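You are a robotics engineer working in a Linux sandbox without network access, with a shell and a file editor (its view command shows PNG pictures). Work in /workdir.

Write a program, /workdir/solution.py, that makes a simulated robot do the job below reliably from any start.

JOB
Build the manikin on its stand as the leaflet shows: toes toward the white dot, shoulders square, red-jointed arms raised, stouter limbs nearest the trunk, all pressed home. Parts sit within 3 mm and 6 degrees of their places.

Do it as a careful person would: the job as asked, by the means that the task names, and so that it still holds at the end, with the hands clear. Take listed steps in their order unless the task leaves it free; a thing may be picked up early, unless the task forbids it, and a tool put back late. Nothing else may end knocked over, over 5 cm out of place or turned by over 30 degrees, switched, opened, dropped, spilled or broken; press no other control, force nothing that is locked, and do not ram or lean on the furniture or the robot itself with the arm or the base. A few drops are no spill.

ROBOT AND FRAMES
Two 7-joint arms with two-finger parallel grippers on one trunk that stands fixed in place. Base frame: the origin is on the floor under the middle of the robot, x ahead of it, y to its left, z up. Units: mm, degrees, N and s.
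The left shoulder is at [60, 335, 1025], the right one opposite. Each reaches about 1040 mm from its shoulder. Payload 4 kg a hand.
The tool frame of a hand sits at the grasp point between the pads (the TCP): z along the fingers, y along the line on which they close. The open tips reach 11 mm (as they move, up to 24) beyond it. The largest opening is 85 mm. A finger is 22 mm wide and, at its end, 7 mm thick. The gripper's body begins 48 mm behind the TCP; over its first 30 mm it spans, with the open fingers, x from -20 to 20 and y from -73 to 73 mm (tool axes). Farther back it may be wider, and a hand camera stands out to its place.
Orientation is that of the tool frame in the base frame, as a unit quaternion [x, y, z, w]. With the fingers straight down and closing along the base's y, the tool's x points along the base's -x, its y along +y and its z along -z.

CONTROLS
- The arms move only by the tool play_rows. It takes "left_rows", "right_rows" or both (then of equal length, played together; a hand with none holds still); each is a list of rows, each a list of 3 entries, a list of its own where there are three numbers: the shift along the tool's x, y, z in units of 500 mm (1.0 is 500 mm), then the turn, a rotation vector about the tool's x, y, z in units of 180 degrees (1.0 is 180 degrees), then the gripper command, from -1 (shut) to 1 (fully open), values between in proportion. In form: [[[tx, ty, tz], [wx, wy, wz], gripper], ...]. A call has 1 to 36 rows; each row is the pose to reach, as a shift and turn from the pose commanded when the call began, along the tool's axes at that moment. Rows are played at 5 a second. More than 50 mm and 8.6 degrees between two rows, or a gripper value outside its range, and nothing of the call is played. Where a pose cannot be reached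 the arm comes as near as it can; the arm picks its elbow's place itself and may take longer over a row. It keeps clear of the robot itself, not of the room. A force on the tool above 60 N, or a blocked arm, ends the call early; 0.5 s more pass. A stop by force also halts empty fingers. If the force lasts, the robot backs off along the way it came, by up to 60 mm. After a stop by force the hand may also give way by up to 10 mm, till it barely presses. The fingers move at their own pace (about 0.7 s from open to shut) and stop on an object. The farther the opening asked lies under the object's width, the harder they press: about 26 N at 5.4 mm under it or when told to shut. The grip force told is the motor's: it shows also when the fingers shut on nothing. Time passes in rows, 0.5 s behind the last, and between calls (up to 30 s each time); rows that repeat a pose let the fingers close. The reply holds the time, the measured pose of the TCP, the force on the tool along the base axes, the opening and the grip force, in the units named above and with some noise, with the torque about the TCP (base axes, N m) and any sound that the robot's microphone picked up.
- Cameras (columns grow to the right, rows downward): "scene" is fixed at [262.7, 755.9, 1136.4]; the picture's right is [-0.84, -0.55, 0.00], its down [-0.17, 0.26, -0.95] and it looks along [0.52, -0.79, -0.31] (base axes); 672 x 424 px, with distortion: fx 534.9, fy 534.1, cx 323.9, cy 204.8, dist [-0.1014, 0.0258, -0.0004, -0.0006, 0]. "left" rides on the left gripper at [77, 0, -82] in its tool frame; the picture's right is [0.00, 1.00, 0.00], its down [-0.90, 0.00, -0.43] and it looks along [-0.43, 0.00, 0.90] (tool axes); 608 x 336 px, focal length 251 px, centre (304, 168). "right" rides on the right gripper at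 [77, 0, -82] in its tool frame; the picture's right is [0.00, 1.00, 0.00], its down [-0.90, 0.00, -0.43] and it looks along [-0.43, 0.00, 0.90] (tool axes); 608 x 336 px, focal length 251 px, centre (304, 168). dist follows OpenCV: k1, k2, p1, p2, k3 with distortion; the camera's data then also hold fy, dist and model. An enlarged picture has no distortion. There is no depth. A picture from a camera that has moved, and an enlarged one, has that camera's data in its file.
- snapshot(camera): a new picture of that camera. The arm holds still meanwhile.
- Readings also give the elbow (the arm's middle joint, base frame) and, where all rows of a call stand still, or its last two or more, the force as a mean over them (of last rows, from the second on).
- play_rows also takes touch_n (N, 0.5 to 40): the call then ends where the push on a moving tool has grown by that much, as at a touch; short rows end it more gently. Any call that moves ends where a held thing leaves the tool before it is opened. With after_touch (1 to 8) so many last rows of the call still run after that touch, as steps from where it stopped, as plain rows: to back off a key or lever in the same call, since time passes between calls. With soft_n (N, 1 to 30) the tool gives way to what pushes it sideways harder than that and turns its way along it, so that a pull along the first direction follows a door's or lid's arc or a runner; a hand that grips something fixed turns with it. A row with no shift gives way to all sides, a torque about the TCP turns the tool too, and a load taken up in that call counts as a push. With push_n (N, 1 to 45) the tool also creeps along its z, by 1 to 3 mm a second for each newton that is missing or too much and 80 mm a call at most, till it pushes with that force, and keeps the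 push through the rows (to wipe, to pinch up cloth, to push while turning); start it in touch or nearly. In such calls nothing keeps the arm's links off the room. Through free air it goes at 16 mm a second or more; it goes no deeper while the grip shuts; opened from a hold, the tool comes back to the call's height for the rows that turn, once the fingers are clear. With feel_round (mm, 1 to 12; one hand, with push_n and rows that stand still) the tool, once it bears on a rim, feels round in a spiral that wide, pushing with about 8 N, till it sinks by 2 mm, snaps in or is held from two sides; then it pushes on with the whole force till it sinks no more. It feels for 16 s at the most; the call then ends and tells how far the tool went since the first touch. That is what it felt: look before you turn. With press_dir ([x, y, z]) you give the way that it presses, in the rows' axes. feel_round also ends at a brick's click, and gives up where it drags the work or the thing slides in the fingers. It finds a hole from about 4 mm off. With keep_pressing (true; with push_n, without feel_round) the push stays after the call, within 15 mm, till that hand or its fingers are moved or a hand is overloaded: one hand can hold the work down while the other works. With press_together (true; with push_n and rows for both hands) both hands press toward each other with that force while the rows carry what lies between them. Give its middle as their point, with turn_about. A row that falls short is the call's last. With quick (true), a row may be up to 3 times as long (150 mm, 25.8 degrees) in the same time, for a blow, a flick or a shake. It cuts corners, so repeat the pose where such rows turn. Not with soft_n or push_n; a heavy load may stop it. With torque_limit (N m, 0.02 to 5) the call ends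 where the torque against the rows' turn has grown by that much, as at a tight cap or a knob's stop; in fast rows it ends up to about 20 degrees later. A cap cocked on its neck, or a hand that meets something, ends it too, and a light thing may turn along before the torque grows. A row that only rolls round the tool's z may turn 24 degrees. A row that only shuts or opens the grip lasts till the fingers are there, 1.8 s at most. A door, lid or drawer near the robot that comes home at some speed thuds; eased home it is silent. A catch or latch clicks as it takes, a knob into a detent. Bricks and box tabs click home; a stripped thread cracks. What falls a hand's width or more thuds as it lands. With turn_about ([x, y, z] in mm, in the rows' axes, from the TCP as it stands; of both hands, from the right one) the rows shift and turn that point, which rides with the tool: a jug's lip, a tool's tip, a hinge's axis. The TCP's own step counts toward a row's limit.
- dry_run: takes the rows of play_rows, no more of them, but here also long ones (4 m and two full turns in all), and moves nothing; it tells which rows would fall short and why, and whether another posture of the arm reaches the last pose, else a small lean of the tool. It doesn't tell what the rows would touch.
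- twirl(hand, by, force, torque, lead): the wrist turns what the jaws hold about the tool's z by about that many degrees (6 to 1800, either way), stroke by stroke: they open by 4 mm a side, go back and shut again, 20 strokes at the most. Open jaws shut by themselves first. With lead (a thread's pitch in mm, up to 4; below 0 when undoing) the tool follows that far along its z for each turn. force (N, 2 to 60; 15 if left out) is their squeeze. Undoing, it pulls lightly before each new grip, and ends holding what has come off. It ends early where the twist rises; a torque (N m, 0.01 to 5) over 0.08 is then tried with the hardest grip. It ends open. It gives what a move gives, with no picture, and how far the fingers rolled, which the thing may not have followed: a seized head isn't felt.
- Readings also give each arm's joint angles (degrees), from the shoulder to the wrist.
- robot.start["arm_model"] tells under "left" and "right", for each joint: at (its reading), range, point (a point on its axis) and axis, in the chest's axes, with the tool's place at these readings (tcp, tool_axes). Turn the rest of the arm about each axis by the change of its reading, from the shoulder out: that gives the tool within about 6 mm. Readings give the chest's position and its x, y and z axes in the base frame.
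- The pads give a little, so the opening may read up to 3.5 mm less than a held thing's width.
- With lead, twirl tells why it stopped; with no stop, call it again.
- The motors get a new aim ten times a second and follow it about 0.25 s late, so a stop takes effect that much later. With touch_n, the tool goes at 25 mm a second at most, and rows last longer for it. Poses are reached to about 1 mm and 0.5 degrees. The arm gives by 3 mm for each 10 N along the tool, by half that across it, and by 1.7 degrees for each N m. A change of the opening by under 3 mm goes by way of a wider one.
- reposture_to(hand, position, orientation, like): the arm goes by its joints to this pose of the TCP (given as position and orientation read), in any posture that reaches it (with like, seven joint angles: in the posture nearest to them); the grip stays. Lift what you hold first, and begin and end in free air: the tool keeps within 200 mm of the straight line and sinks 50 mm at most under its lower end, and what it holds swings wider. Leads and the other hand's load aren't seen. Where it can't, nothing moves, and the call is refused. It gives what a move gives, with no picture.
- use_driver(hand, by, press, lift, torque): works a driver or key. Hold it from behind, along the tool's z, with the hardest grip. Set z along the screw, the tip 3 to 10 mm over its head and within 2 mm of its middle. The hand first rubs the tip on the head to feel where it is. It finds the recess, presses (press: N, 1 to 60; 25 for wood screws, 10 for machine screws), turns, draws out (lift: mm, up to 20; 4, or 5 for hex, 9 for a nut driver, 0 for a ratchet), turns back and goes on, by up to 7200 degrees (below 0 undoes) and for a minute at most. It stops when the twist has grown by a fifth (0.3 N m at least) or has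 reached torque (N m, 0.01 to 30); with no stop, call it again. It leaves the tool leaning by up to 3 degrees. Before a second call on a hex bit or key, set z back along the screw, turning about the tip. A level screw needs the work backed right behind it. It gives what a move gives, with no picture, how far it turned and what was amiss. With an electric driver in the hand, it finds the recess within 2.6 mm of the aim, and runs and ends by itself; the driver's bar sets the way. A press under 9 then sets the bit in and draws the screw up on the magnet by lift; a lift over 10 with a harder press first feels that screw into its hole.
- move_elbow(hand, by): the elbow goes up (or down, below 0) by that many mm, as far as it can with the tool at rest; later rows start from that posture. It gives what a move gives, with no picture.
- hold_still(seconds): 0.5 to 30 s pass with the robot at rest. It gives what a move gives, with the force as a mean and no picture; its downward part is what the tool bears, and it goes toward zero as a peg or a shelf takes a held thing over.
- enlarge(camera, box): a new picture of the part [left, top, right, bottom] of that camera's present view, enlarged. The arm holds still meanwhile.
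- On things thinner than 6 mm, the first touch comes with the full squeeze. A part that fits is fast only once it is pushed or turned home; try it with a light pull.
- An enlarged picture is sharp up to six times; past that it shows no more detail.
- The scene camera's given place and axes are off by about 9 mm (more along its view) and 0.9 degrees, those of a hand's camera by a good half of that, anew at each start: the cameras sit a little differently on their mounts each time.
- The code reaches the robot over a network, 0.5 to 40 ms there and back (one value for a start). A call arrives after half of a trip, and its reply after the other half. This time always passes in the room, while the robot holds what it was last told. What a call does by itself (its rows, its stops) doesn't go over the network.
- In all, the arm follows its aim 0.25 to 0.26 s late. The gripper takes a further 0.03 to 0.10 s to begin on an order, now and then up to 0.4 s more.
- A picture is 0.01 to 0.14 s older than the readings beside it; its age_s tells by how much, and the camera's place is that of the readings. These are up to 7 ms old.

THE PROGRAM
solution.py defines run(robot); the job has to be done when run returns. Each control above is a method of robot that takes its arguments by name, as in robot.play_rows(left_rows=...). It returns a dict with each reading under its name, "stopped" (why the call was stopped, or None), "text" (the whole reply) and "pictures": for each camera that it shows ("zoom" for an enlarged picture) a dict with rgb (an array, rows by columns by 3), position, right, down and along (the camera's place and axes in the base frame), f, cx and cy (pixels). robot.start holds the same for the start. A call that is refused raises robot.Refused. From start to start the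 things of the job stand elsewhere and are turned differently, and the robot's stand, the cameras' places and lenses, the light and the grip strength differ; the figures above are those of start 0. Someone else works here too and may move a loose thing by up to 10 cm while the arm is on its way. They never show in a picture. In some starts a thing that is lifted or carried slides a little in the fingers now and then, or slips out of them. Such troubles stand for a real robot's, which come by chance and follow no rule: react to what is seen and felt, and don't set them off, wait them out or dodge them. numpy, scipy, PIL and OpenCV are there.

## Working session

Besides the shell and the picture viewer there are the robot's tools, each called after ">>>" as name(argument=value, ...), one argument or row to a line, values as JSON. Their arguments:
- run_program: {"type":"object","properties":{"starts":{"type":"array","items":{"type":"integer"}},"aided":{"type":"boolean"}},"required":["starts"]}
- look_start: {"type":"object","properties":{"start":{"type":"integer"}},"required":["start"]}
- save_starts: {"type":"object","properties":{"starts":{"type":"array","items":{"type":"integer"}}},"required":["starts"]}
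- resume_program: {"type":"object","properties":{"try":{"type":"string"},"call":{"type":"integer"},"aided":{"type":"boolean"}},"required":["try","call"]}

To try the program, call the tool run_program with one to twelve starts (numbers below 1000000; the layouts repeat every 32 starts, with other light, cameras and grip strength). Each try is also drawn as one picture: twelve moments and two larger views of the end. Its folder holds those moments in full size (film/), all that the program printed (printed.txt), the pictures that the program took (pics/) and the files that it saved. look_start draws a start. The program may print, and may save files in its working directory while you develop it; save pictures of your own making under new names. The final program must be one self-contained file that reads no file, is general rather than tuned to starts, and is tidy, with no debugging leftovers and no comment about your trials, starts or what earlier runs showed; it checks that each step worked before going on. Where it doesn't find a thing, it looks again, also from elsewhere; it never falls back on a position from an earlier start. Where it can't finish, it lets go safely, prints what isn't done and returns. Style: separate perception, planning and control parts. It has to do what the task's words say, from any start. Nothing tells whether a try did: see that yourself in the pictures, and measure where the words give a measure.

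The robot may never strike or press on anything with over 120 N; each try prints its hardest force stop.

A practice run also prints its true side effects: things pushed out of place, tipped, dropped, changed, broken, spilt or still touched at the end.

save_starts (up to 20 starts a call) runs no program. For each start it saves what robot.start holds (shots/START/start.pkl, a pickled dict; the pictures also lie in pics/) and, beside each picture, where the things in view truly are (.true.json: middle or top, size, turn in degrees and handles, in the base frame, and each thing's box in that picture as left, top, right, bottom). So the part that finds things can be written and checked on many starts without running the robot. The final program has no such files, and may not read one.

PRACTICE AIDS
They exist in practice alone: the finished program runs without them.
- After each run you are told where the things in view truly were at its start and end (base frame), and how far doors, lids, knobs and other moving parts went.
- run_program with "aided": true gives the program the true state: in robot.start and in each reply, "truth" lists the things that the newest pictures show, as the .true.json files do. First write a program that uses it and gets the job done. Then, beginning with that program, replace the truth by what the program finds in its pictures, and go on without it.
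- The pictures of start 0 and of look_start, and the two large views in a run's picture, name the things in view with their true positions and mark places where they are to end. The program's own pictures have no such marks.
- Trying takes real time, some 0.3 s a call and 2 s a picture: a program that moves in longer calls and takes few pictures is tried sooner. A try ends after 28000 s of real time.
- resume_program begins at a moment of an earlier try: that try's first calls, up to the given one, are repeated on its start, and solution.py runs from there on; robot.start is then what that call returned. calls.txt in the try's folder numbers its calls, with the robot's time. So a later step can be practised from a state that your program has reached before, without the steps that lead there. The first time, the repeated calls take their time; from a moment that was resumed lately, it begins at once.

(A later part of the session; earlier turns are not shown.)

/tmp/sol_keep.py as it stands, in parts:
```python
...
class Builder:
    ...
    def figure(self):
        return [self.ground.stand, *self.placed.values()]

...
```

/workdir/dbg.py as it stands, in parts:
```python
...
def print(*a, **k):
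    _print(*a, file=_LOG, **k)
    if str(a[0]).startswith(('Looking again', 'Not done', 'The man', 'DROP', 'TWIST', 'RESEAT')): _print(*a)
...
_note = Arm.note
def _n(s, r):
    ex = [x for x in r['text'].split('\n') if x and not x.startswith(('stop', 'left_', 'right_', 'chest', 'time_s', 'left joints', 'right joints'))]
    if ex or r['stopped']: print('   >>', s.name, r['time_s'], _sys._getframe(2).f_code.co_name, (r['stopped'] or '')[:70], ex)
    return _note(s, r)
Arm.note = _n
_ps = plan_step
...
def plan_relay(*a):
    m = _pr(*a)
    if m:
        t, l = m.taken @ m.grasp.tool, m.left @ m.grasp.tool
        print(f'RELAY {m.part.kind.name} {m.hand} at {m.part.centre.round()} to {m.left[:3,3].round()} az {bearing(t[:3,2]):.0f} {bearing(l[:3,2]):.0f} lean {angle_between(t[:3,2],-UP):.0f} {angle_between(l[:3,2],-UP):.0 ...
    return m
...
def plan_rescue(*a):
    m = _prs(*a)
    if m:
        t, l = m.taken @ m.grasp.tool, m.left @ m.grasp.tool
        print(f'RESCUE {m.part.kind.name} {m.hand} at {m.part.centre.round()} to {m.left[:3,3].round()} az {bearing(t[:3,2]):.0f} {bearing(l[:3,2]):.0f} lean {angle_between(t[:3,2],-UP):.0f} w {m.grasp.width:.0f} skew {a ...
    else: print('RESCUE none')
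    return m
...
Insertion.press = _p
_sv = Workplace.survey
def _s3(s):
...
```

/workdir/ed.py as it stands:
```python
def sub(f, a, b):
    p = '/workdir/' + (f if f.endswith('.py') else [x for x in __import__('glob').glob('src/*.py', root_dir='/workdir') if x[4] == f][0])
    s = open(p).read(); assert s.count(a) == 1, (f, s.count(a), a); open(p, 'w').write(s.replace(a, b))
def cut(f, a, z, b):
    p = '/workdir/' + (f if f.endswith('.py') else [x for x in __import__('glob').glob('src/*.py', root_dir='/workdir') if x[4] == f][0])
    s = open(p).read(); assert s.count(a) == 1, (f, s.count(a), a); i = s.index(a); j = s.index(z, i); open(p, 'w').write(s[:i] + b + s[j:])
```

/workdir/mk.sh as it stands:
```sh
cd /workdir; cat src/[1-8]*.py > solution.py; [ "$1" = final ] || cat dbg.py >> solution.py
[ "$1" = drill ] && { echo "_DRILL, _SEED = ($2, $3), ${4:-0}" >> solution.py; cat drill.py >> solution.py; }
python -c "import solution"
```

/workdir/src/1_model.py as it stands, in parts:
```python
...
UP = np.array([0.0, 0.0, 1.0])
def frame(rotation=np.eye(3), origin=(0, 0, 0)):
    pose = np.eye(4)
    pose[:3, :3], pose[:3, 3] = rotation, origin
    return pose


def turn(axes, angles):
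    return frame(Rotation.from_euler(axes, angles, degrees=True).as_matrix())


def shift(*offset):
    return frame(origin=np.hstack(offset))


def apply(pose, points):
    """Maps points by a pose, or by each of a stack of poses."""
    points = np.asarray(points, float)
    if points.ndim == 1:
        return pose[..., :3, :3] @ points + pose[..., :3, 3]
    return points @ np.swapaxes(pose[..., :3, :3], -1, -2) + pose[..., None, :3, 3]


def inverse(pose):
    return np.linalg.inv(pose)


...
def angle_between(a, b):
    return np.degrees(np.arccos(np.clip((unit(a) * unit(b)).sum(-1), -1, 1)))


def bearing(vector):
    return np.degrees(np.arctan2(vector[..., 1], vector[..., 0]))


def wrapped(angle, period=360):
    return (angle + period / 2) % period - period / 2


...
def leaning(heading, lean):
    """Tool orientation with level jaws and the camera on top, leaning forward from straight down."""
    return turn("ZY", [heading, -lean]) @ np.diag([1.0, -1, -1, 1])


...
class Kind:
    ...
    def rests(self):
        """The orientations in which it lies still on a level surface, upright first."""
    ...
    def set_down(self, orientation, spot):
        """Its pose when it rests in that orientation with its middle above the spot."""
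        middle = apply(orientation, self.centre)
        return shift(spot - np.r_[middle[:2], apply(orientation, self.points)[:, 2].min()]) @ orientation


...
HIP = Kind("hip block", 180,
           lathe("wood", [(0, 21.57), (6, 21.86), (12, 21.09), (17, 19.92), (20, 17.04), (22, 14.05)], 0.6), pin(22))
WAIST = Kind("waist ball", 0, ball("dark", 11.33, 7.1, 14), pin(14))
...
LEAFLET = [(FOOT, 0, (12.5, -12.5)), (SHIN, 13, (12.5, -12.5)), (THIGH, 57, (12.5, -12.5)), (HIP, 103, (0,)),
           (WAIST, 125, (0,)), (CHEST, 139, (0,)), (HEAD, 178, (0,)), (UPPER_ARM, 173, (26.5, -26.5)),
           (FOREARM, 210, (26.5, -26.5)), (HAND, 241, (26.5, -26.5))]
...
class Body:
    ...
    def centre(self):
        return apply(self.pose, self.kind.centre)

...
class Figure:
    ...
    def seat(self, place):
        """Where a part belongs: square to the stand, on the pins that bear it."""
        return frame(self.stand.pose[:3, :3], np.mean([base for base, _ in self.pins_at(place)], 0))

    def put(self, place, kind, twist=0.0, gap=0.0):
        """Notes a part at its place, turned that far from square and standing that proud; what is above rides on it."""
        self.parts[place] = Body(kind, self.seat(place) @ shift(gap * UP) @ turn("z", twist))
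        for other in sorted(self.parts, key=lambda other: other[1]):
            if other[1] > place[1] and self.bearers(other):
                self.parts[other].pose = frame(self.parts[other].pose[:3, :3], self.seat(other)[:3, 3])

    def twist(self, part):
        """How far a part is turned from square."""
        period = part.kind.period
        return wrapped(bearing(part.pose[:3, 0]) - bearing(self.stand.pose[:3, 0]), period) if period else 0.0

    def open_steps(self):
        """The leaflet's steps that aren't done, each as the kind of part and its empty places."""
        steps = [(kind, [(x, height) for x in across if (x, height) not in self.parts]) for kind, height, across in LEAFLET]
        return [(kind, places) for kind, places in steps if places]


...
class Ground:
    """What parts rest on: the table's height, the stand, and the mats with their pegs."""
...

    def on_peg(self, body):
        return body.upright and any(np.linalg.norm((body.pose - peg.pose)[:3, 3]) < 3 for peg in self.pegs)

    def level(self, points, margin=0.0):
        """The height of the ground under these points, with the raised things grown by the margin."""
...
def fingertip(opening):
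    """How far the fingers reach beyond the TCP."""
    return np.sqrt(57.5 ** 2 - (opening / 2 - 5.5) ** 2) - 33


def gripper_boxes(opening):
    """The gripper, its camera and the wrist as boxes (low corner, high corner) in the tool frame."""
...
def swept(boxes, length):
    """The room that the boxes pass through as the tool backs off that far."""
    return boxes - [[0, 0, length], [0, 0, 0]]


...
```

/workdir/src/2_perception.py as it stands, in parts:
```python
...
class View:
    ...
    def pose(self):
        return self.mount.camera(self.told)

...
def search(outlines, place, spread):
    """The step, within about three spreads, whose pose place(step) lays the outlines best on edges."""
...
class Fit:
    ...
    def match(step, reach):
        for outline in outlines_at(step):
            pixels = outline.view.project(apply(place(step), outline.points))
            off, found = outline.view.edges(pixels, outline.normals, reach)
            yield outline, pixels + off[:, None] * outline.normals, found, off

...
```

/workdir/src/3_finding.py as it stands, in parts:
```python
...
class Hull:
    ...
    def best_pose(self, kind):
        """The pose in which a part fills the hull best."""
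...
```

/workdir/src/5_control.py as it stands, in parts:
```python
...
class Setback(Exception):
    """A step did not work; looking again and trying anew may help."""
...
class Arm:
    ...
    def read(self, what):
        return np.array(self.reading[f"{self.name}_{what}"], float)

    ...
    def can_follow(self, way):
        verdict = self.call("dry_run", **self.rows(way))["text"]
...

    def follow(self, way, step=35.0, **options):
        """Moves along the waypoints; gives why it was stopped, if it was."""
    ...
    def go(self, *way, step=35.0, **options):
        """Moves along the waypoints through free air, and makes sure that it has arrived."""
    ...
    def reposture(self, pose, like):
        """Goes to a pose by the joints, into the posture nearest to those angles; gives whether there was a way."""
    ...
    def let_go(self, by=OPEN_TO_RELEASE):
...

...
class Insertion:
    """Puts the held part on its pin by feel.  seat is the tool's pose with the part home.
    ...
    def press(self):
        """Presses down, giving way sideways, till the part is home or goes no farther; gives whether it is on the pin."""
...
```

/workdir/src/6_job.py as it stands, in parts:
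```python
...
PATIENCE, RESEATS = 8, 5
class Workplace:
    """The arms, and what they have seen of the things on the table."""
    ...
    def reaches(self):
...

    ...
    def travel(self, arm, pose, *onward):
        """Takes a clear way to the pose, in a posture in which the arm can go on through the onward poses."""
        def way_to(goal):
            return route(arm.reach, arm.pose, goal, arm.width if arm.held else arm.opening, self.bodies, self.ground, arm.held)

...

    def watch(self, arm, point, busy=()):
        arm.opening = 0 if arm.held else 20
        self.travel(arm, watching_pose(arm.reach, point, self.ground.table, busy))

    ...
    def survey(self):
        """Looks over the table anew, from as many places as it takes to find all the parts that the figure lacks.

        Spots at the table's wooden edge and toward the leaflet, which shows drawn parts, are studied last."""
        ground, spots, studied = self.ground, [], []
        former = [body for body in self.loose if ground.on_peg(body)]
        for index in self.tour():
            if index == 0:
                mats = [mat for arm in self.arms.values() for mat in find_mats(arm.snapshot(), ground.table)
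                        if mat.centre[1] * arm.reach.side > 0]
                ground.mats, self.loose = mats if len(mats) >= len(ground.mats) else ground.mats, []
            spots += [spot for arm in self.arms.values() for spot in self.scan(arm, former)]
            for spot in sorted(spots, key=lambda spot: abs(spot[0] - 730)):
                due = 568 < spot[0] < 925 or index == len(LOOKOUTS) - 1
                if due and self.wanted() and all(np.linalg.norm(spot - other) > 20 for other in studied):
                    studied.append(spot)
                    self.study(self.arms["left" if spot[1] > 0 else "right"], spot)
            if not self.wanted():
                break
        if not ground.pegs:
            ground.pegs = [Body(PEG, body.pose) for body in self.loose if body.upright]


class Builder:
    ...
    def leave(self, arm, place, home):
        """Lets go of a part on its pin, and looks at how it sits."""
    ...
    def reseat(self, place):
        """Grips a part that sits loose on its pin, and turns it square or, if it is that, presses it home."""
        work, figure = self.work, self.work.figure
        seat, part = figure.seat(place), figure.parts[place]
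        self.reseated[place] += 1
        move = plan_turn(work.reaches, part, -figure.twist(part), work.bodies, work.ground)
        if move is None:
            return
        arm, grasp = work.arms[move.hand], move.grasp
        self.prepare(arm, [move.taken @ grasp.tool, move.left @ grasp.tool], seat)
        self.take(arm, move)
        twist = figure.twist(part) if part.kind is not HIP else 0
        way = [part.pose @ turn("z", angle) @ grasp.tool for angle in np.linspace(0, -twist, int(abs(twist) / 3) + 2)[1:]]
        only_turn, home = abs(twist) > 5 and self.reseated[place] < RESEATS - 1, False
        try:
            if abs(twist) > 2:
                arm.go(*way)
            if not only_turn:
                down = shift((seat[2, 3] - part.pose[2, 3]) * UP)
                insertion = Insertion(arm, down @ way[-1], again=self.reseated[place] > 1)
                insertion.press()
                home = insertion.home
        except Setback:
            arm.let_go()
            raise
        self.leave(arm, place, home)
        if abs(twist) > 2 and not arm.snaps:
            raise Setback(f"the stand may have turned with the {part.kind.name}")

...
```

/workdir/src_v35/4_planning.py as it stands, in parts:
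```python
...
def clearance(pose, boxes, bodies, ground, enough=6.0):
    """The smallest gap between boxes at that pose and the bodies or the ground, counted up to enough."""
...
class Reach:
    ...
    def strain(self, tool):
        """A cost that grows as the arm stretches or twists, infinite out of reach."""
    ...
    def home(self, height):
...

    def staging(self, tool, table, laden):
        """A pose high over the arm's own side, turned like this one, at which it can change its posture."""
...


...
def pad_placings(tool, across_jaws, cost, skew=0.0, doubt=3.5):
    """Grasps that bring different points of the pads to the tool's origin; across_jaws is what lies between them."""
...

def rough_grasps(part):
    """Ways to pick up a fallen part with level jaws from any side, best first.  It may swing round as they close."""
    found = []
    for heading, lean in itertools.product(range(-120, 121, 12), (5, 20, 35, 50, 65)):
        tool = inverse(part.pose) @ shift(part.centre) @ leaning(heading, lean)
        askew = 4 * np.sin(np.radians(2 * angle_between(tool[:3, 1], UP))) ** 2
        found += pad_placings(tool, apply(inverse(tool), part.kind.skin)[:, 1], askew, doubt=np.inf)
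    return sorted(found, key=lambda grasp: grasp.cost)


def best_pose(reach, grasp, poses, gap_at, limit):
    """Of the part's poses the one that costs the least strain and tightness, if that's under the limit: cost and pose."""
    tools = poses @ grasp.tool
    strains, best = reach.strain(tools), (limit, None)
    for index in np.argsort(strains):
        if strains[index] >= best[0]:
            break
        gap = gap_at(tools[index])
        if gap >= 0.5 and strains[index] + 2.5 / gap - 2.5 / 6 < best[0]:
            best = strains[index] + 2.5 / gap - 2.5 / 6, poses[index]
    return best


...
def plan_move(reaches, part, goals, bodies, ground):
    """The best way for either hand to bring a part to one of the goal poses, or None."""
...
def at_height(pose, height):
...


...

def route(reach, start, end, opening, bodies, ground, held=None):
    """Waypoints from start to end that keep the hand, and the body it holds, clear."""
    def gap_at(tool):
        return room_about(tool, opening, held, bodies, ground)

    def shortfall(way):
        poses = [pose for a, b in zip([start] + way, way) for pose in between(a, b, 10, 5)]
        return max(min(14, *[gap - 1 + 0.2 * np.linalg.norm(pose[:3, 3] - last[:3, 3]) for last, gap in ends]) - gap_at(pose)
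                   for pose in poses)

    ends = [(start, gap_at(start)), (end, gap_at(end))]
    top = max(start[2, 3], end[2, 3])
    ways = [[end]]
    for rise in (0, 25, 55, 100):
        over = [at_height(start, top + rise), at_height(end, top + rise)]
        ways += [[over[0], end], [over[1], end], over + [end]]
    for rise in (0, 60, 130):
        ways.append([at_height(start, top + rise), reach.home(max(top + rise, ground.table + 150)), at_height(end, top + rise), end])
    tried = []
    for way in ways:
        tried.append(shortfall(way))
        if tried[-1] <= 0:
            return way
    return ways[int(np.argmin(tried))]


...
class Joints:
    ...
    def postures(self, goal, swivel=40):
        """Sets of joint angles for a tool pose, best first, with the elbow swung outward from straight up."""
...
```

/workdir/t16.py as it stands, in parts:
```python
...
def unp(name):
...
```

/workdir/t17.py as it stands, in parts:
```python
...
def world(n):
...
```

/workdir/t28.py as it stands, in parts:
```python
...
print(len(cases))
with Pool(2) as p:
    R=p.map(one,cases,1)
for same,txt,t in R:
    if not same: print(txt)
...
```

```bash
cd /workdir && pkill -f t28.py; sed -i 's/^with Pool(2) as p:/cv2.setNumThreads(1)\nwith Pool(2) as p:/; s/    R=p.map(one,cases,1)/    R=[]\n    for r in p.imap(one,cases,1): R.append(r); print("ok " if r[0] else "DIFF", r[1], flush=True)/; s/^for same,txt,t in R:/for same,txt,t in []:/' t28.py; OMP_NUM_THREADS=1 OPENBLAS_NUM_THREADS=1 nohup python t28.py 'runs/03[45]*' > t28.out 2>&1 &
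sleep 120; cat /workdir/t28.out | cut -c1-200
```

```text
61
ok  runs/034_start44/fallen167.pkl [ 619. -120.  755.] ('hand', array([ 620.4, -118.6,  753.5]), 0) ('hand', array([ 620.4, -118.6,  753.5]), 0) 1.0 3s
ok  runs/034_start45/fallen039.pkl [ 612. -131.  755.] ('thigh', array([ 616.9, -127.4,  748.4]), 85) ('thigh', array([ 616.9, -127.4,  748.4]), 85) 0.83 14s
ok  runs/034_start50/fallen112.pkl [ 648. -354.  755.] ('forearm', array([ 646.2, -353.8,  755.3]), 82) ('forearm', array([ 646.2, -353.8,  755.3]), 83) 0.98 15s
ok  runs/034_start50/fallen130.pkl [ 650. -312.  755.] ('forearm', array([ 650.4, -311. ,  754.4]), 92) ('forearm', array([ 650.4, -311. ,  754.4]), 92) 0.98 6s
ok  runs/034_start50/fallen148.pkl [ 654. -311.  755.] ('forearm', array([ 653.7, -309.7,  754.2]), 92) ('forearm', array([ 653.6, -309.7,  754.2]), 92) 0.96 6s
ok  runs/034_start50/fallen166.pkl [ 655. -149.  755.] ('forearm', array([ 660.8, -144.2,  745.5]), 92) ('forearm', array([ 660.8, -144.2,  745.4]), 92) 0.92 25s
ok  runs/034_start51/fallen080.pkl [739. -83. 754.] ('head', array([742.9, -89.4, 748.8]), 74) ('head', array([742.9, -89.4, 748.8]), 74) 0.96 8s
ok  runs/035_start10/fallen051.pkl [766. -16. 754.] ('thigh', array([734.1, -48.4, 780.2]), 0) ('thigh', array([734.1, -48.4, 780.2]), 0) 0.94 3s
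ok  runs/035_start10/fallen103.pkl [ 680. -265.  754.] ('head', array([ 679.9, -266.4,  758.1]), 74) ('head', array([ 679.9, -266.4,  758.1]), 74) 0.98 73s
ok  runs/035_start10/fallen118.pkl [ 668. -236.  754.] ('hand', array([ 663.9, -238. ,  762.3]), 18) ('hand', array([ 663.9, -238. ,  762.3]), 18) 0.99 24s
ok  runs/035_start10/fallen120.pkl [ 629. -131.  754.] ('head', array([ 631.7, -129.7,  749.2]), 74) ('head', array([ 631.7, -129.7,  749.2]), 74) 0.98 8s
ok  runs/035_start10/fallen169.pkl [630. -40. 754.] ('forearm', array([634.5, -30.9, 745. ]), 94) ('forearm', array([634.5, -31. , 744.9]), 92) 0.91 16s
```

```bash
cd /workdir && python - <<'EOF'
import glob,re
for f in sorted(glob.glob('runs/03[45]*/log.txt')):
    L=open(f).read().split('\n'); g=None; n=0
    for i,l in enumerate(L):
        if l.startswith(('PLAN','RELAY','RESCUE',' RESEAT')): plan=l[:60]
        m=re.match(r'  fingers (\w+) 0 .* ([\d.]+)$',l)
        if m: g=float(m[2]); gi=i; n+=1
        if 'slipped out' in l and l.startswith('Looking'):
            p=L[i-1]; t=re.search(r'>> \w+ ([\d.]+)',p)
            print(f[5:-8], n, plan, '| dt', t and round(float(t[1])-g,1), 'lines', i-gi, re.search(r'row \d+',p) and re.search(r'row \d+',p)[0], p[-18:])
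EOF
cat t28.out | grep -c ok; grep DIFF t28.out | cut -c1-220
```

```text
034_start33 3 PLAN shin right at [ 757. -217.  770.] az 10 18 lean 45 45 w | dt None lines 1 None .  45. -89.] 222.3
034_start33 5 PLAN shin left at [ 597. -118.  746.] az 15 -42 lean 42 45 w | dt 5.6 lines 2 row 18 tool; the comma []
034_start33 7 PLAN thigh left at [742. 374. 771.] az 0 -32 lean 45 45 w 19 | dt 4.7 lines 2 None w  ['heard: thud']
034_start33 8 PLAN thigh right at [ 748. -396.  771.] az -10 17 lean 45 45 | dt 4.6 lines 2 row 13  tool; the comm []
034_start45 5 PLAN thigh right at [ 709. -382.  772.] az -0 22 lean 45 45  | dt 5.1 lines 2 row 15 mm ['heard: thud']
034_start50 14 PLAN forearm right at [ 659. -404.  764.] az -0 25 lean 45 4 | dt 3.5 lines 2 row 8 tool; the comma []
034_start50 15 PLAN forearm right at [ 646. -354.  755.] az -173 25 lean 18 | dt 2.6 lines 2 row 3 tool; the comma []
034_start51 10 PLAN head right at [ 696. -359.  766.] az -0 24 lean 45 45 w | dt 6.1 lines 2 row 17 mm ['heard: thud']
035_start10 23 PLAN hand right at [ 601. -138.  744.] az -139 -11 lean 14 8 | dt 16.5 lines 12 row 1 ma ['heard: thud']
035_start13 2 PLAN foot left at [677. 241. 756.] az 1 2 lean 45 45 w 14.1  | dt None lines 2 None 2 758.07] tilt 0.0
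035_start13 22 RESCUE hand right at [739. -49. 745.] to [ 627. -149.  745.] | dt 3.7 lines 2 row 8 tool; the comma []
035_start46 13 PLAN waist ball left at [649. 308. 756.] az 20 -47 lean 45 4 | dt 1.0 lines 2 row 3 ool; the comman []
035_start46 14 PLAN waist ball left at [657. 310. 756.] az 39 -17 lean 45 4 | dt 3.5 lines 2 row 8 an ['heard: thud']
18
```

```bash
cd /workdir && python - <<'EOF'
from ed import *
# low carrying
sub('4','''def route(reach, start, end, opening, bodies, ground, held=None):
    """Waypoints from start to end that keep the hand, and the body it holds, clear."""''','''def route(reach, start, end, opening, bodies, ground, held=None, low=False):
    """Waypoints from start to end that keep the hand, and the body it holds, clear.

    A low route rises only at its end, so that a part that slips does not bounce far."""''')
sub('4','''    ways = [[end]]
    for rise in (0, 25, 55, 100):''','''    heights = [height for height in start[2, 3] + np.array([0, 15, 30, 45, 60]) if low and height < end[2, 3] - 25]
    ways = [[at_height(start, height), shift((height - end[2, 3]) * UP) @ end, end] for height in heights] + [[end]]
    for rise in (0, 25, 55, 100):''')
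cut('6','        def way_to(goal):','    def watch(','''        def way_to(goal, low=False):
            return route(arm.reach, arm.pose, goal, arm.width if arm.held else arm.opening, self.bodies, self.ground, arm.held, low)

        def goes_by(way):
            possible = arm.can_follow(way + list(onward))
            if possible:
                arm.go(*way)
            return possible

        if arm.held and goes_by(way_to(pose, low=True)) or goes_by(way_to(pose)):
            return
        retreat = way_to(arm.reach.staging(arm.pose, self.ground.table, arm.held))
        arm.follow(retreat if arm.can_follow(retreat) else way_to(at_height(arm.pose, self.ground.table + 200)))
        for like in arm.joints.postures([pose, *onward][-1]):
            arm.reposture(arm.reach.staging(pose, self.ground.table, arm.held), like)
            if goes_by(way_to(pose)):
                return
        raise Setback(f"the {arm.name} arm finds no posture for its way")

''')
# lift before turning
cut('6','        twist = figure.twist(part) if part.kind is not HIP else 0','        if abs(twist) > 2 and not arm.snaps:','''        twist = figure.twist(part) if part.kind is not HIP else 0
        squared = frame((part.pose @ turn("z", -twist))[:3, :3], (*part.pose[:2, 3], seat[2, 3]))
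        try:
            if abs(twist) > 2:
                turns = [turn("z", angle) for angle in np.linspace(0, -twist, int(abs(twist) / 3) + 2)]
                arm.go(*[shift(2.5 * UP) @ part.pose @ turned @ grasp.tool for turned in turns])
            only_turn = abs(twist) > 5 and self.reseated[place] < RESEATS - 1
            insertion = Insertion(arm, squared @ grasp.tool, again=self.reseated[place] > 1, loosely=only_turn)
            insertion.press()
        except Setback:
            arm.let_go()
            raise
        self.leave(arm, place, insertion.home)
''')
sub('6','''        """Grips a part that sits loose on its pin, and turns it square or, if it is that, presses it home."""''',
'''        """Grips a part that sits loose on its pin, and turns it square, raised off its catch, or presses it home."""''')
# tilted rescue grasps
cut('4','def rough_grasps(part):','def best_pose(reach','''def rough_grasps(part):
    """Ways to pick up a fallen part from any side, or from above with tilted jaws, best first.  It may swing round as they close."""
    found, tools = [], [leaning(*angles) for angles in itertools.product(range(-120, 121, 12), (5, 20, 35, 50, 65))]
    tools += [leaning(heading, lean) @ turn("z", roll)
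              for heading, lean, roll in itertools.product((-25, 0, 25), (18, 30), (-90, -70, -50, -30, 30, 50, 70, 90))]
    for orientation in tools:
        tool = inverse(part.pose) @ shift(part.centre) @ orientation
        askew = 4 * np.sin(np.radians(2 * angle_between(tool[:3, 1], UP))) ** 2
        found += pad_placings(tool, apply(inverse(tool), part.kind.skin)[:, 1], askew, doubt=np.inf)
    return sorted(found, key=lambda grasp: grasp.cost)


''')
# mats that are moved
sub('1','''    def on_peg(self, body):''','''    def lay_mats(self, mats):
        """Notes the mats as they lie now.  The pegs go with a mat that has been moved."""
        for old, new in itertools.product(self.mats, mats):
            yaw = wrapped(bearing(new.pose[:3, 0]) - bearing(old.pose[:3, 0]), 90)
            change = shift(new.centre) @ turn("z", yaw) @ shift(-old.centre)
            if 6 < abs(apply(change, old.points) - old.points).max() < 200:
                for peg in self.pegs:
                    if (peg.centre[1] > 0) == (old.centre[1] > 0):
                        peg.pose = change @ peg.pose
        self.mats = mats

    def on_peg(self, body):''')
sub('6','''                ground.mats, self.loose = mats if len(mats) >= len(ground.mats) else ground.mats, []
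''','''                ground.lay_mats(mats if len(mats) >= len(ground.mats) else ground.mats)
                self.loose = []
''')
sub('dbg.py',"""    return _note(s, r)
""","""    if s.held and 'left the tool' in (r['stopped'] or ''): print('  SLIP', s.held.kind.name, r[s.name + '_position'])
    return _note(s, r)
""")
sub('dbg.py',"""_sv = Workplace.survey""","""_lm = Ground.lay_mats
def _l2(s, mats):
    print('  MATS', [(m.centre[:2].round(1), round(float(bearing(m.pose[:3, 0])), 1), np.ptp(m.kind.points, axis=0)[:2].round()) for m in mats]); _lm(s, mats)
Ground.lay_mats = _l2
_sv = Workplace.survey""")
EOF
sh mk.sh final; cat > t29.py <<'EOF'
from t16 import *
b,_=unp(sorted(glob.glob('runs/035_start46/state*.pkl'))[-1]); w=b.work
part=[x for x in w.loose if x.kind is WAIST][0]
for a in w.arms.values(): a.reach.shunned=[]
t=time.time(); m=plan_rescue(w.reaches,part,w.bodies,w.ground); print(time.time()-t)
if m: T=m.taken@m.grasp.tool; print(m.hand,m.cost,m.grasp.width,T,m.left[:3,3])
EOF
python t29.py; grep -c ok t28.out; grep DIFF t28.out | cut -c1-220
```

```text
2.235466241836548
28
```

```bash
cd /workdir && cat >> t29.py <<'EOF'
others=[x for x in w.bodies if x is not part]
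print(part.centre, w.ground.stand.centre, np.linalg.norm((part.centre-w.ground.stand.centre)[:2]))
R=[]
for heading, lean, roll in itertools.product(range(-60,61,15),(10,18,25,32,40,50),range(-180,180,15)):
    tool = inverse(part.pose) @ shift(part.centre) @ leaning(heading, lean) @ turn('z',roll)
    for g in list(pad_placings(tool, apply(inverse(tool), part.kind.skin)[:, 1], 0, doubt=np.inf))[1:5]:
        T=part.pose@g.tool
        for h,r in w.reaches.items():
            s=r.strain(T)
            if s<30:
                c=clearance(T,gripper_boxes(g.width),others,w.ground)
                if c>-1.5: R.append((round(c,1),round(clearance(T,swept(gripper_boxes(g.width+11),110),others,w.ground),1),h,heading,lean,roll,round(float(s),1),round(g.cost,1)))
for r in sorted(R,key=lambda r:-min(r[:2]))[:14]: print(*r)
EOF
python t29.py
```

```text
2.0039725303649902
[762.63  14.83 746.96] [729.73 -46.67 752.44] 69.74686738159622
-0.2 -0.4 left -30 10 -90 4.6 1.2
-0.2 -0.4 left -30 10 90 5.0 1.2
-0.6 -0.7 left -45 10 -105 4.8 1.2
-0.6 -0.7 left -45 10 75 5.1 1.2
-0.6 -0.7 left -15 10 -75 4.6 1.2
-0.6 -0.7 left -15 10 105 5.0 1.2
-0.7 -0.8 left 0 10 -60 4.7 1.2
-0.7 -0.8 left 0 10 120 5.1 1.2
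-1.1 -0.3 right 60 25 -180 4.4 0.4
-1.1 -0.3 right 60 25 0 0.3 0.4
-1.4 -0.7 right 60 32 -180 4.4 0.4
-1.4 -0.7 right 60 32 0 0.2 0.4
-0.7 -27.4 right 60 18 -180 5.4 0.4
-0.7 -27.4 right 60 18 0 1.2 0.4
```

```bash
cd /workdir && cat t17.py | head -60; grep -c ok t28.out; grep DIFF t28.out | cut -c1-220
```

```text
# offline planning of whole builds from the saved starts' truth
import sys, json, pickle, time, glob
from solution import *
import solution as S, builtins; print = builtins.print
np.set_printoptions(precision=1, suppress=True, linewidth=170)
KINDS = {k.name: k for k in PARTS + [STAND]}
def world(n):
    st = pickle.load(open(f'shots/{n}/start.pkl', 'rb')); things = {}
    for f in glob.glob(f'shots/{n}/pics/*.true.json'):
        d = json.load(open(f)); d = d if isinstance(d, list) else d.get('things', d)
        for t in d: things[(t['name'], tuple(t.get('centre') or t.get('top')))] = t
    class R: start = st
    arms = {n: Arm(R, n) for n in SIDES}; bodies = []
    for t in things.values():
        k = KINDS.get(t['name'][8:])
        if k:
            R_ = turn('z', t['yaw']); c = np.array(t['centre']); o = c - apply(R_, k.centre); o[2] = 758 if k is STAND else 749
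            bodies.append(Body(k, shift(o) @ R_))
    stand = next(b for b in bodies if b.kind is STAND); loose = [b for b in bodies if b is not stand]
    g = Ground(740, stand, [Body(Kind('mat', 180, block((-90, -135, 0), (90, 135, 9))), shift(720, y, 740)) for y in (280, -300)], [Body(PEG, b.pose) for b in loose])
    return {n: a.reach for n, a in arms.items()}, Figure(stand), loose, g
def show(m): 
    t, l = m.taken @ m.grasp.tool, m.left @ m.grasp.tool
    return f'{m.hand[0]} az {bearing(t[:3,2]):.0f}>{bearing(l[:3,2]):.0f} ln {angle_between(t[:3,2],-UP):.0f} w{m.grasp.width:.0f} c{m.cost:.1f}'
if __name__ == '__main__':
  for n in sys.argv[1:]:
    reaches, fig, loose, g = world(n); out = []
    while fig.open_steps():
        kind, places = fig.open_steps()[0]; parts = [b for b in loose if b.kind is kind]
        if not parts: fig.put(places[0], kind); continue
        m, i = plan_step(reaches, parts, [fig.seat(p) for p in places], fig.bodies + loose, g)
        if m is None: out.append(f'{kind.name} NONE'); fig.put(places[0], kind); continue
        loose.remove(m.part); held = Body(kind, inverse(m.grasp.tool)); above = shift(14 * UP) @ m.left @ m.grasp.tool
        h = halt_before(reaches[m.hand], shift(25 * UP) @ m.taken @ m.grasp.tool, above, m.grasp.width, held, fig.bodies + loose, g)
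        fig.put(places[i], kind, 0)
        if m.cost > 5 or (h - above)[2, 3] > 40 or kind is HAND: out.append(f'{kind.name} {show(m)} halt {(h - above)[:3, 3].round()}')
        if kind is HAND:
            for tw in (0, 60):
                fig.put(places[i], kind, tw); t0 = time.time(); m = plan_turn(reaches, fig.parts[places[i]], -tw, fig.bodies + loose, g); out.append(f'turn{tw} ' + (show(m) if m else 'NONE') + ' %.1fs' % (time.time() - t0))
            fig.put(places[i], kind, 0)
    print(n, ' | '.join(out))
31
```

```bash
cd /workdir && cat > t30.py <<'EOF'
from t17 import *
def sample(seed):
    r=np.random.default_rng(seed); reaches, fig, loose, g = world(r.integers(20))
    order=[(k,(x,h)) for k,h,xs in LEAFLET for x in xs]; i=r.integers(17); kind=order[i][0]
    for k,p in order[:i]:
        fig.put(p,k); c=[b for b in loose if b.kind is k]
        if c: loose.remove(c[r.integers(len(c))])
    c=[b for b in loose if b.kind is kind]
    if c: loose.remove(c[0])
    for _ in range(500):
        mode=r.random()
        if mode<0.25: a=r.uniform(0,6.3); xy=fig.stand.centre[:2]+r.uniform(60,85)*np.array([np.cos(a),np.sin(a)])
        else: xy=np.array([r.normal(700,75),r.normal(0,170)])
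        if not 575<xy[0]<920: continue
        rest=kind.rests[r.integers(1,len(kind.rests)) if r.random()<0.8 else 0]
        spot=np.r_[xy,0]; spot[2]=g.level(spot)
        b=Body(kind,kind.set_down(turn('z',r.uniform(0,360))@rest,spot)); P=apply(b.pose,kind.skin)
        if (P[:,2]-g.level(P)).min()<-0.1 or g.level(spot,-8)!=spot[2]: continue
        if any(np.linalg.norm(o.centre-b.centre)<o.kind.radius+kind.radius and np.linalg.norm(apply(o.pose,o.kind.skin)[::3,None]-P[::3],axis=2).min()<1.5 for o in list(fig.parts.values())+loose+g.pegs): continue
        return reaches,fig,loose+[b],g,b
def attempt(seed):
    reaches,fig,loose,g,b=sample(seed); bodies=fig.bodies+loose; t=time.time()
    seats=[fig.seat(p) for p in fig.open_steps()[0][1]]
    how='direct' if plan_move(reaches,b,seats,bodies,g) else 'rescue' if plan_rescue(reaches,b,bodies,g) else 'relay' if plan_relay(reaches,b,seats,bodies,g) else 'NONE'
    return seed,how,b.kind.name,b.centre.round(),(b.centre-fig.stand.centre).round(),round(float(angle_between(b.pose[:3,2],UP))),round(float(bearing(b.pose[:3,2]))),round(time.time()-t)
if __name__=='__main__':
    from multiprocessing import Pool
    seeds=range(int(sys.argv[1]),int(sys.argv[2])) if len(sys.argv)==3 else map(int,sys.argv[1].split(','))
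    C=Counter()
    with Pool(2) as p:
        for r in p.imap(attempt,seeds):
            C[r[1]]+=1
            if r[1]=='NONE' or len(sys.argv)==2: print(*r,flush=True)
    print(C)
EOF
sleep 400; grep -c ok t28.out; grep DIFF t28.out | cut -c1-220; tail -1 t28.out
```

```text
57
DIFF runs/035_start17/fallen007.pkl [718. 112. 754.] None ('foot', array([721.7, 109. , 748.4]), 151) 0.92 65s
DIFF runs/035_start4/fallen014.pkl [ 664. -148.  755.] None ('foot', array([ 670.8, -141.8,  746.9]), 0) 0.98 15s
ok  runs/035_start7/fallen110.pkl [996.  -9. 755.] None None None 31s
```

```bash
cd /workdir && sleep 45; tail -2 t28.out | cut -c1-200; grep DIFF t28.out | wc -l; OMP_NUM_THREADS=1 OPENBLAS_NUM_THREADS=1 timeout 500 python t30.py 0 200
```

```text
ok  runs/035_start7/fallen130.pkl [991. -10. 755.] None None None 31s
59 23.102117026438478
2multiprocessing.pool.RemoteTraceback: 
"""
Traceback (most recent call last):
  File "/workdir/t30.py", line 22, in attempt
    reaches,fig,loose,g,b=sample(seed); bodies=fig.bodies+loose; t=time.time()
                          ~~~~~~^^^^^^
  File "/workdir/t30.py", line 4, in sample
    order=[(k,(x,h)) for k,h,xs in LEAFLET for x in xs]; i=r.integers(17); kind=order[i][0]
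                                                                                ~~~~~^^^
IndexError: list index out of range
"""

The above exception was the direct cause of the following exception:

Traceback (most recent call last):
  File "/workdir/t30.py", line 31, in <module>
    for r in p.imap(attempt,seeds):
             ~~~~~~^^^^^^^^^^^^^^^
IndexError: list index out of range
```

```bash
cd /workdir && sed -i 's/r.integers(17)/r.integers(16)/' t30.py; OMP_NUM_THREADS=1 OPENBLAS_NUM_THREADS=1 timeout 550 python t30.py 0 200
```

```text
5 NONE forearm [850.  21. 746.] [76.  1. -7.] 92 67 9
13 NONE forearm [820. -34. 746.] [ 72. -24.  -7.] 92 -122 14
18 NONE hip block [821. -23. 753.] [ 73. -13.   0.] 98 118 12
79 NONE hand [787.  21. 744.] [51. 51. -8.] 94 -53 9
98 NONE hand [713.  86. 744.] [-40.  54.  -8.] 94 15 7
108 NONE forearm [829.   2. 756.] [64. 33.  3.] 0 0 41
147 NONE hand [814. -72. 754.] [ 59. -16.   1.] 0 0 11
166 NONE upper arm [828. -30. 747.] [ 72. -26.  -5.] 94 -36 7
Counter({'direct': 136, 'rescue': 56, 'NONE': 8})
```

```bash
cd /workdir && cat > t31.py <<'EOF'
from t30 import *
def explore(seed):
    reaches,fig,loose,g,part=sample(seed); others=[x for x in fig.bodies+loose if x is not part]
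    r=np.random.default_rng(0); R=[]
    for _ in range(2500):
        heading,lean,roll=r.uniform(-110,110),r.uniform(0,80),r.uniform(-100,100)*(r.random()<0.6)
        tool = inverse(part.pose) @ shift(part.centre) @ leaning(heading, lean) @ turn('z',roll)
        T0=part.pose@tool
        hs=[h for h,re in reaches.items() if re.strain(T0@shift(0,0,-20))<25]
        if not hs: continue
        ask=4 * np.sin(np.radians(2 * angle_between(tool[:3, 1], UP))) ** 2
        w=apply(inverse(tool), part.kind.skin)[:, 1]
        for across,depth in ((0,5),(0,2.5),(7,4),(-7,4),(9,2),(-9,2),(0,1)):
            T=T0@shift(-across,(w.min()+w.max())/2,depth-fingertip(np.ptp(w)))
            c=clearance(T,gripper_boxes(np.ptp(w)),others,g)
            if c>0:
                c2=clearance(T,swept(gripper_boxes(np.ptp(w)+11),110),others,g); c3=clearance(T,swept(gripper_boxes(np.ptp(w)+6),60),others,g)
                if c3>0: R.append((round(c,1),round(c2,1),round(c3,1),hs,round(heading),round(lean),round(roll),across,depth,round(ask,1),round(np.ptp(w))))
    return f'{seed} {part.kind.name} n={len(R)}\n'+'\n'.join('   '+' '.join(map(str,x)) for x in sorted(R,key=lambda r:r[9]-min(r[0],r[2],1.5)-0.3*r[8])[:4])
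from multiprocessing import Pool
with Pool(2) as p:
    for s in p.imap(explore,[5,13,18,79,98,108,147,166]): print(s)
EOF
OMP_NUM_THREADS=1 OPENBLAS_NUM_THREADS=1 timeout 550 python t31.py
```

```text
5 forearm n=0

13 forearm n=0

18 hip block n=0

79 hand n=0

98 hand n=27
   1.7 2.2 1.9 ['left'] -67 61 0 -9 2 0.4 27
   1.7 2.2 1.9 ['left'] -64 59 0 -9 2 0.6 27
   1.3 1.9 1.6 ['left'] -65 54 0 -9 2 0.6 27
   1.3 1.9 1.6 ['left'] -64 53 0 -9 2 0.7 27
108 forearm n=24
   4.3 2.7 3.4 ['left'] -62 28 -55 -7 4 2.1 20
   6.0 4.6 5.7 ['left'] -62 28 -55 -9 2 2.1 20
   1.6 1.5 1.7 ['left'] -62 45 -33 -9 2 2.1 20
   1.7 1.4 1.7 ['left'] -75 65 -25 -9 2 2.1 20
147 hand n=1
   2.2 -0.2 0.8 ['right'] 73 32 -86 9 2 3.2 19
166 upper arm n=0
```

```bash
cd /workdir && ls && cat mk.sh && wc -l src/*.py && du -sh runs
```

```text
base.py
cal.pkl
cal0.py
cal1.py
dbg.py
dev.py
drill.py
ed.py
exp.sh
fitmodel.py
geo.py
log.txt
mk.sh
pics
reach.py
rect.py
rect2.py
resume.txt
runs
shots
solution.py
src
src_v25
src_v30
src_v35
start0
t1.py
t16.py
t17.py
t2.py
t20.py
t21.py
t22.py
t23.py
t24.py
t25.py
t26.py
t27.py
t28.out
t28.py
t29.py
t3.py
t30.py
t31.py
t4.py
t5.py
t6.py
t7.py
t8.py
tile.py
v
cd /workdir; cat src/[1-8]*.py > solution.py; [ "$1" = final ] || cat dbg.py >> solution.py
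[ "$1" = drill ] && { echo "_DRILL, _SEED = ($2, $3), ${4:-0}" >> solution.py; cat drill.py >> solution.py; }
python -c "import solution"
  380 src/1_model.py
  208 src/2_perception.py
  252 src/3_finding.py
  375 src/4_planning.py
  238 src/5_control.py
  517 src/6_job.py
 1970 total
1.6G	runs
```

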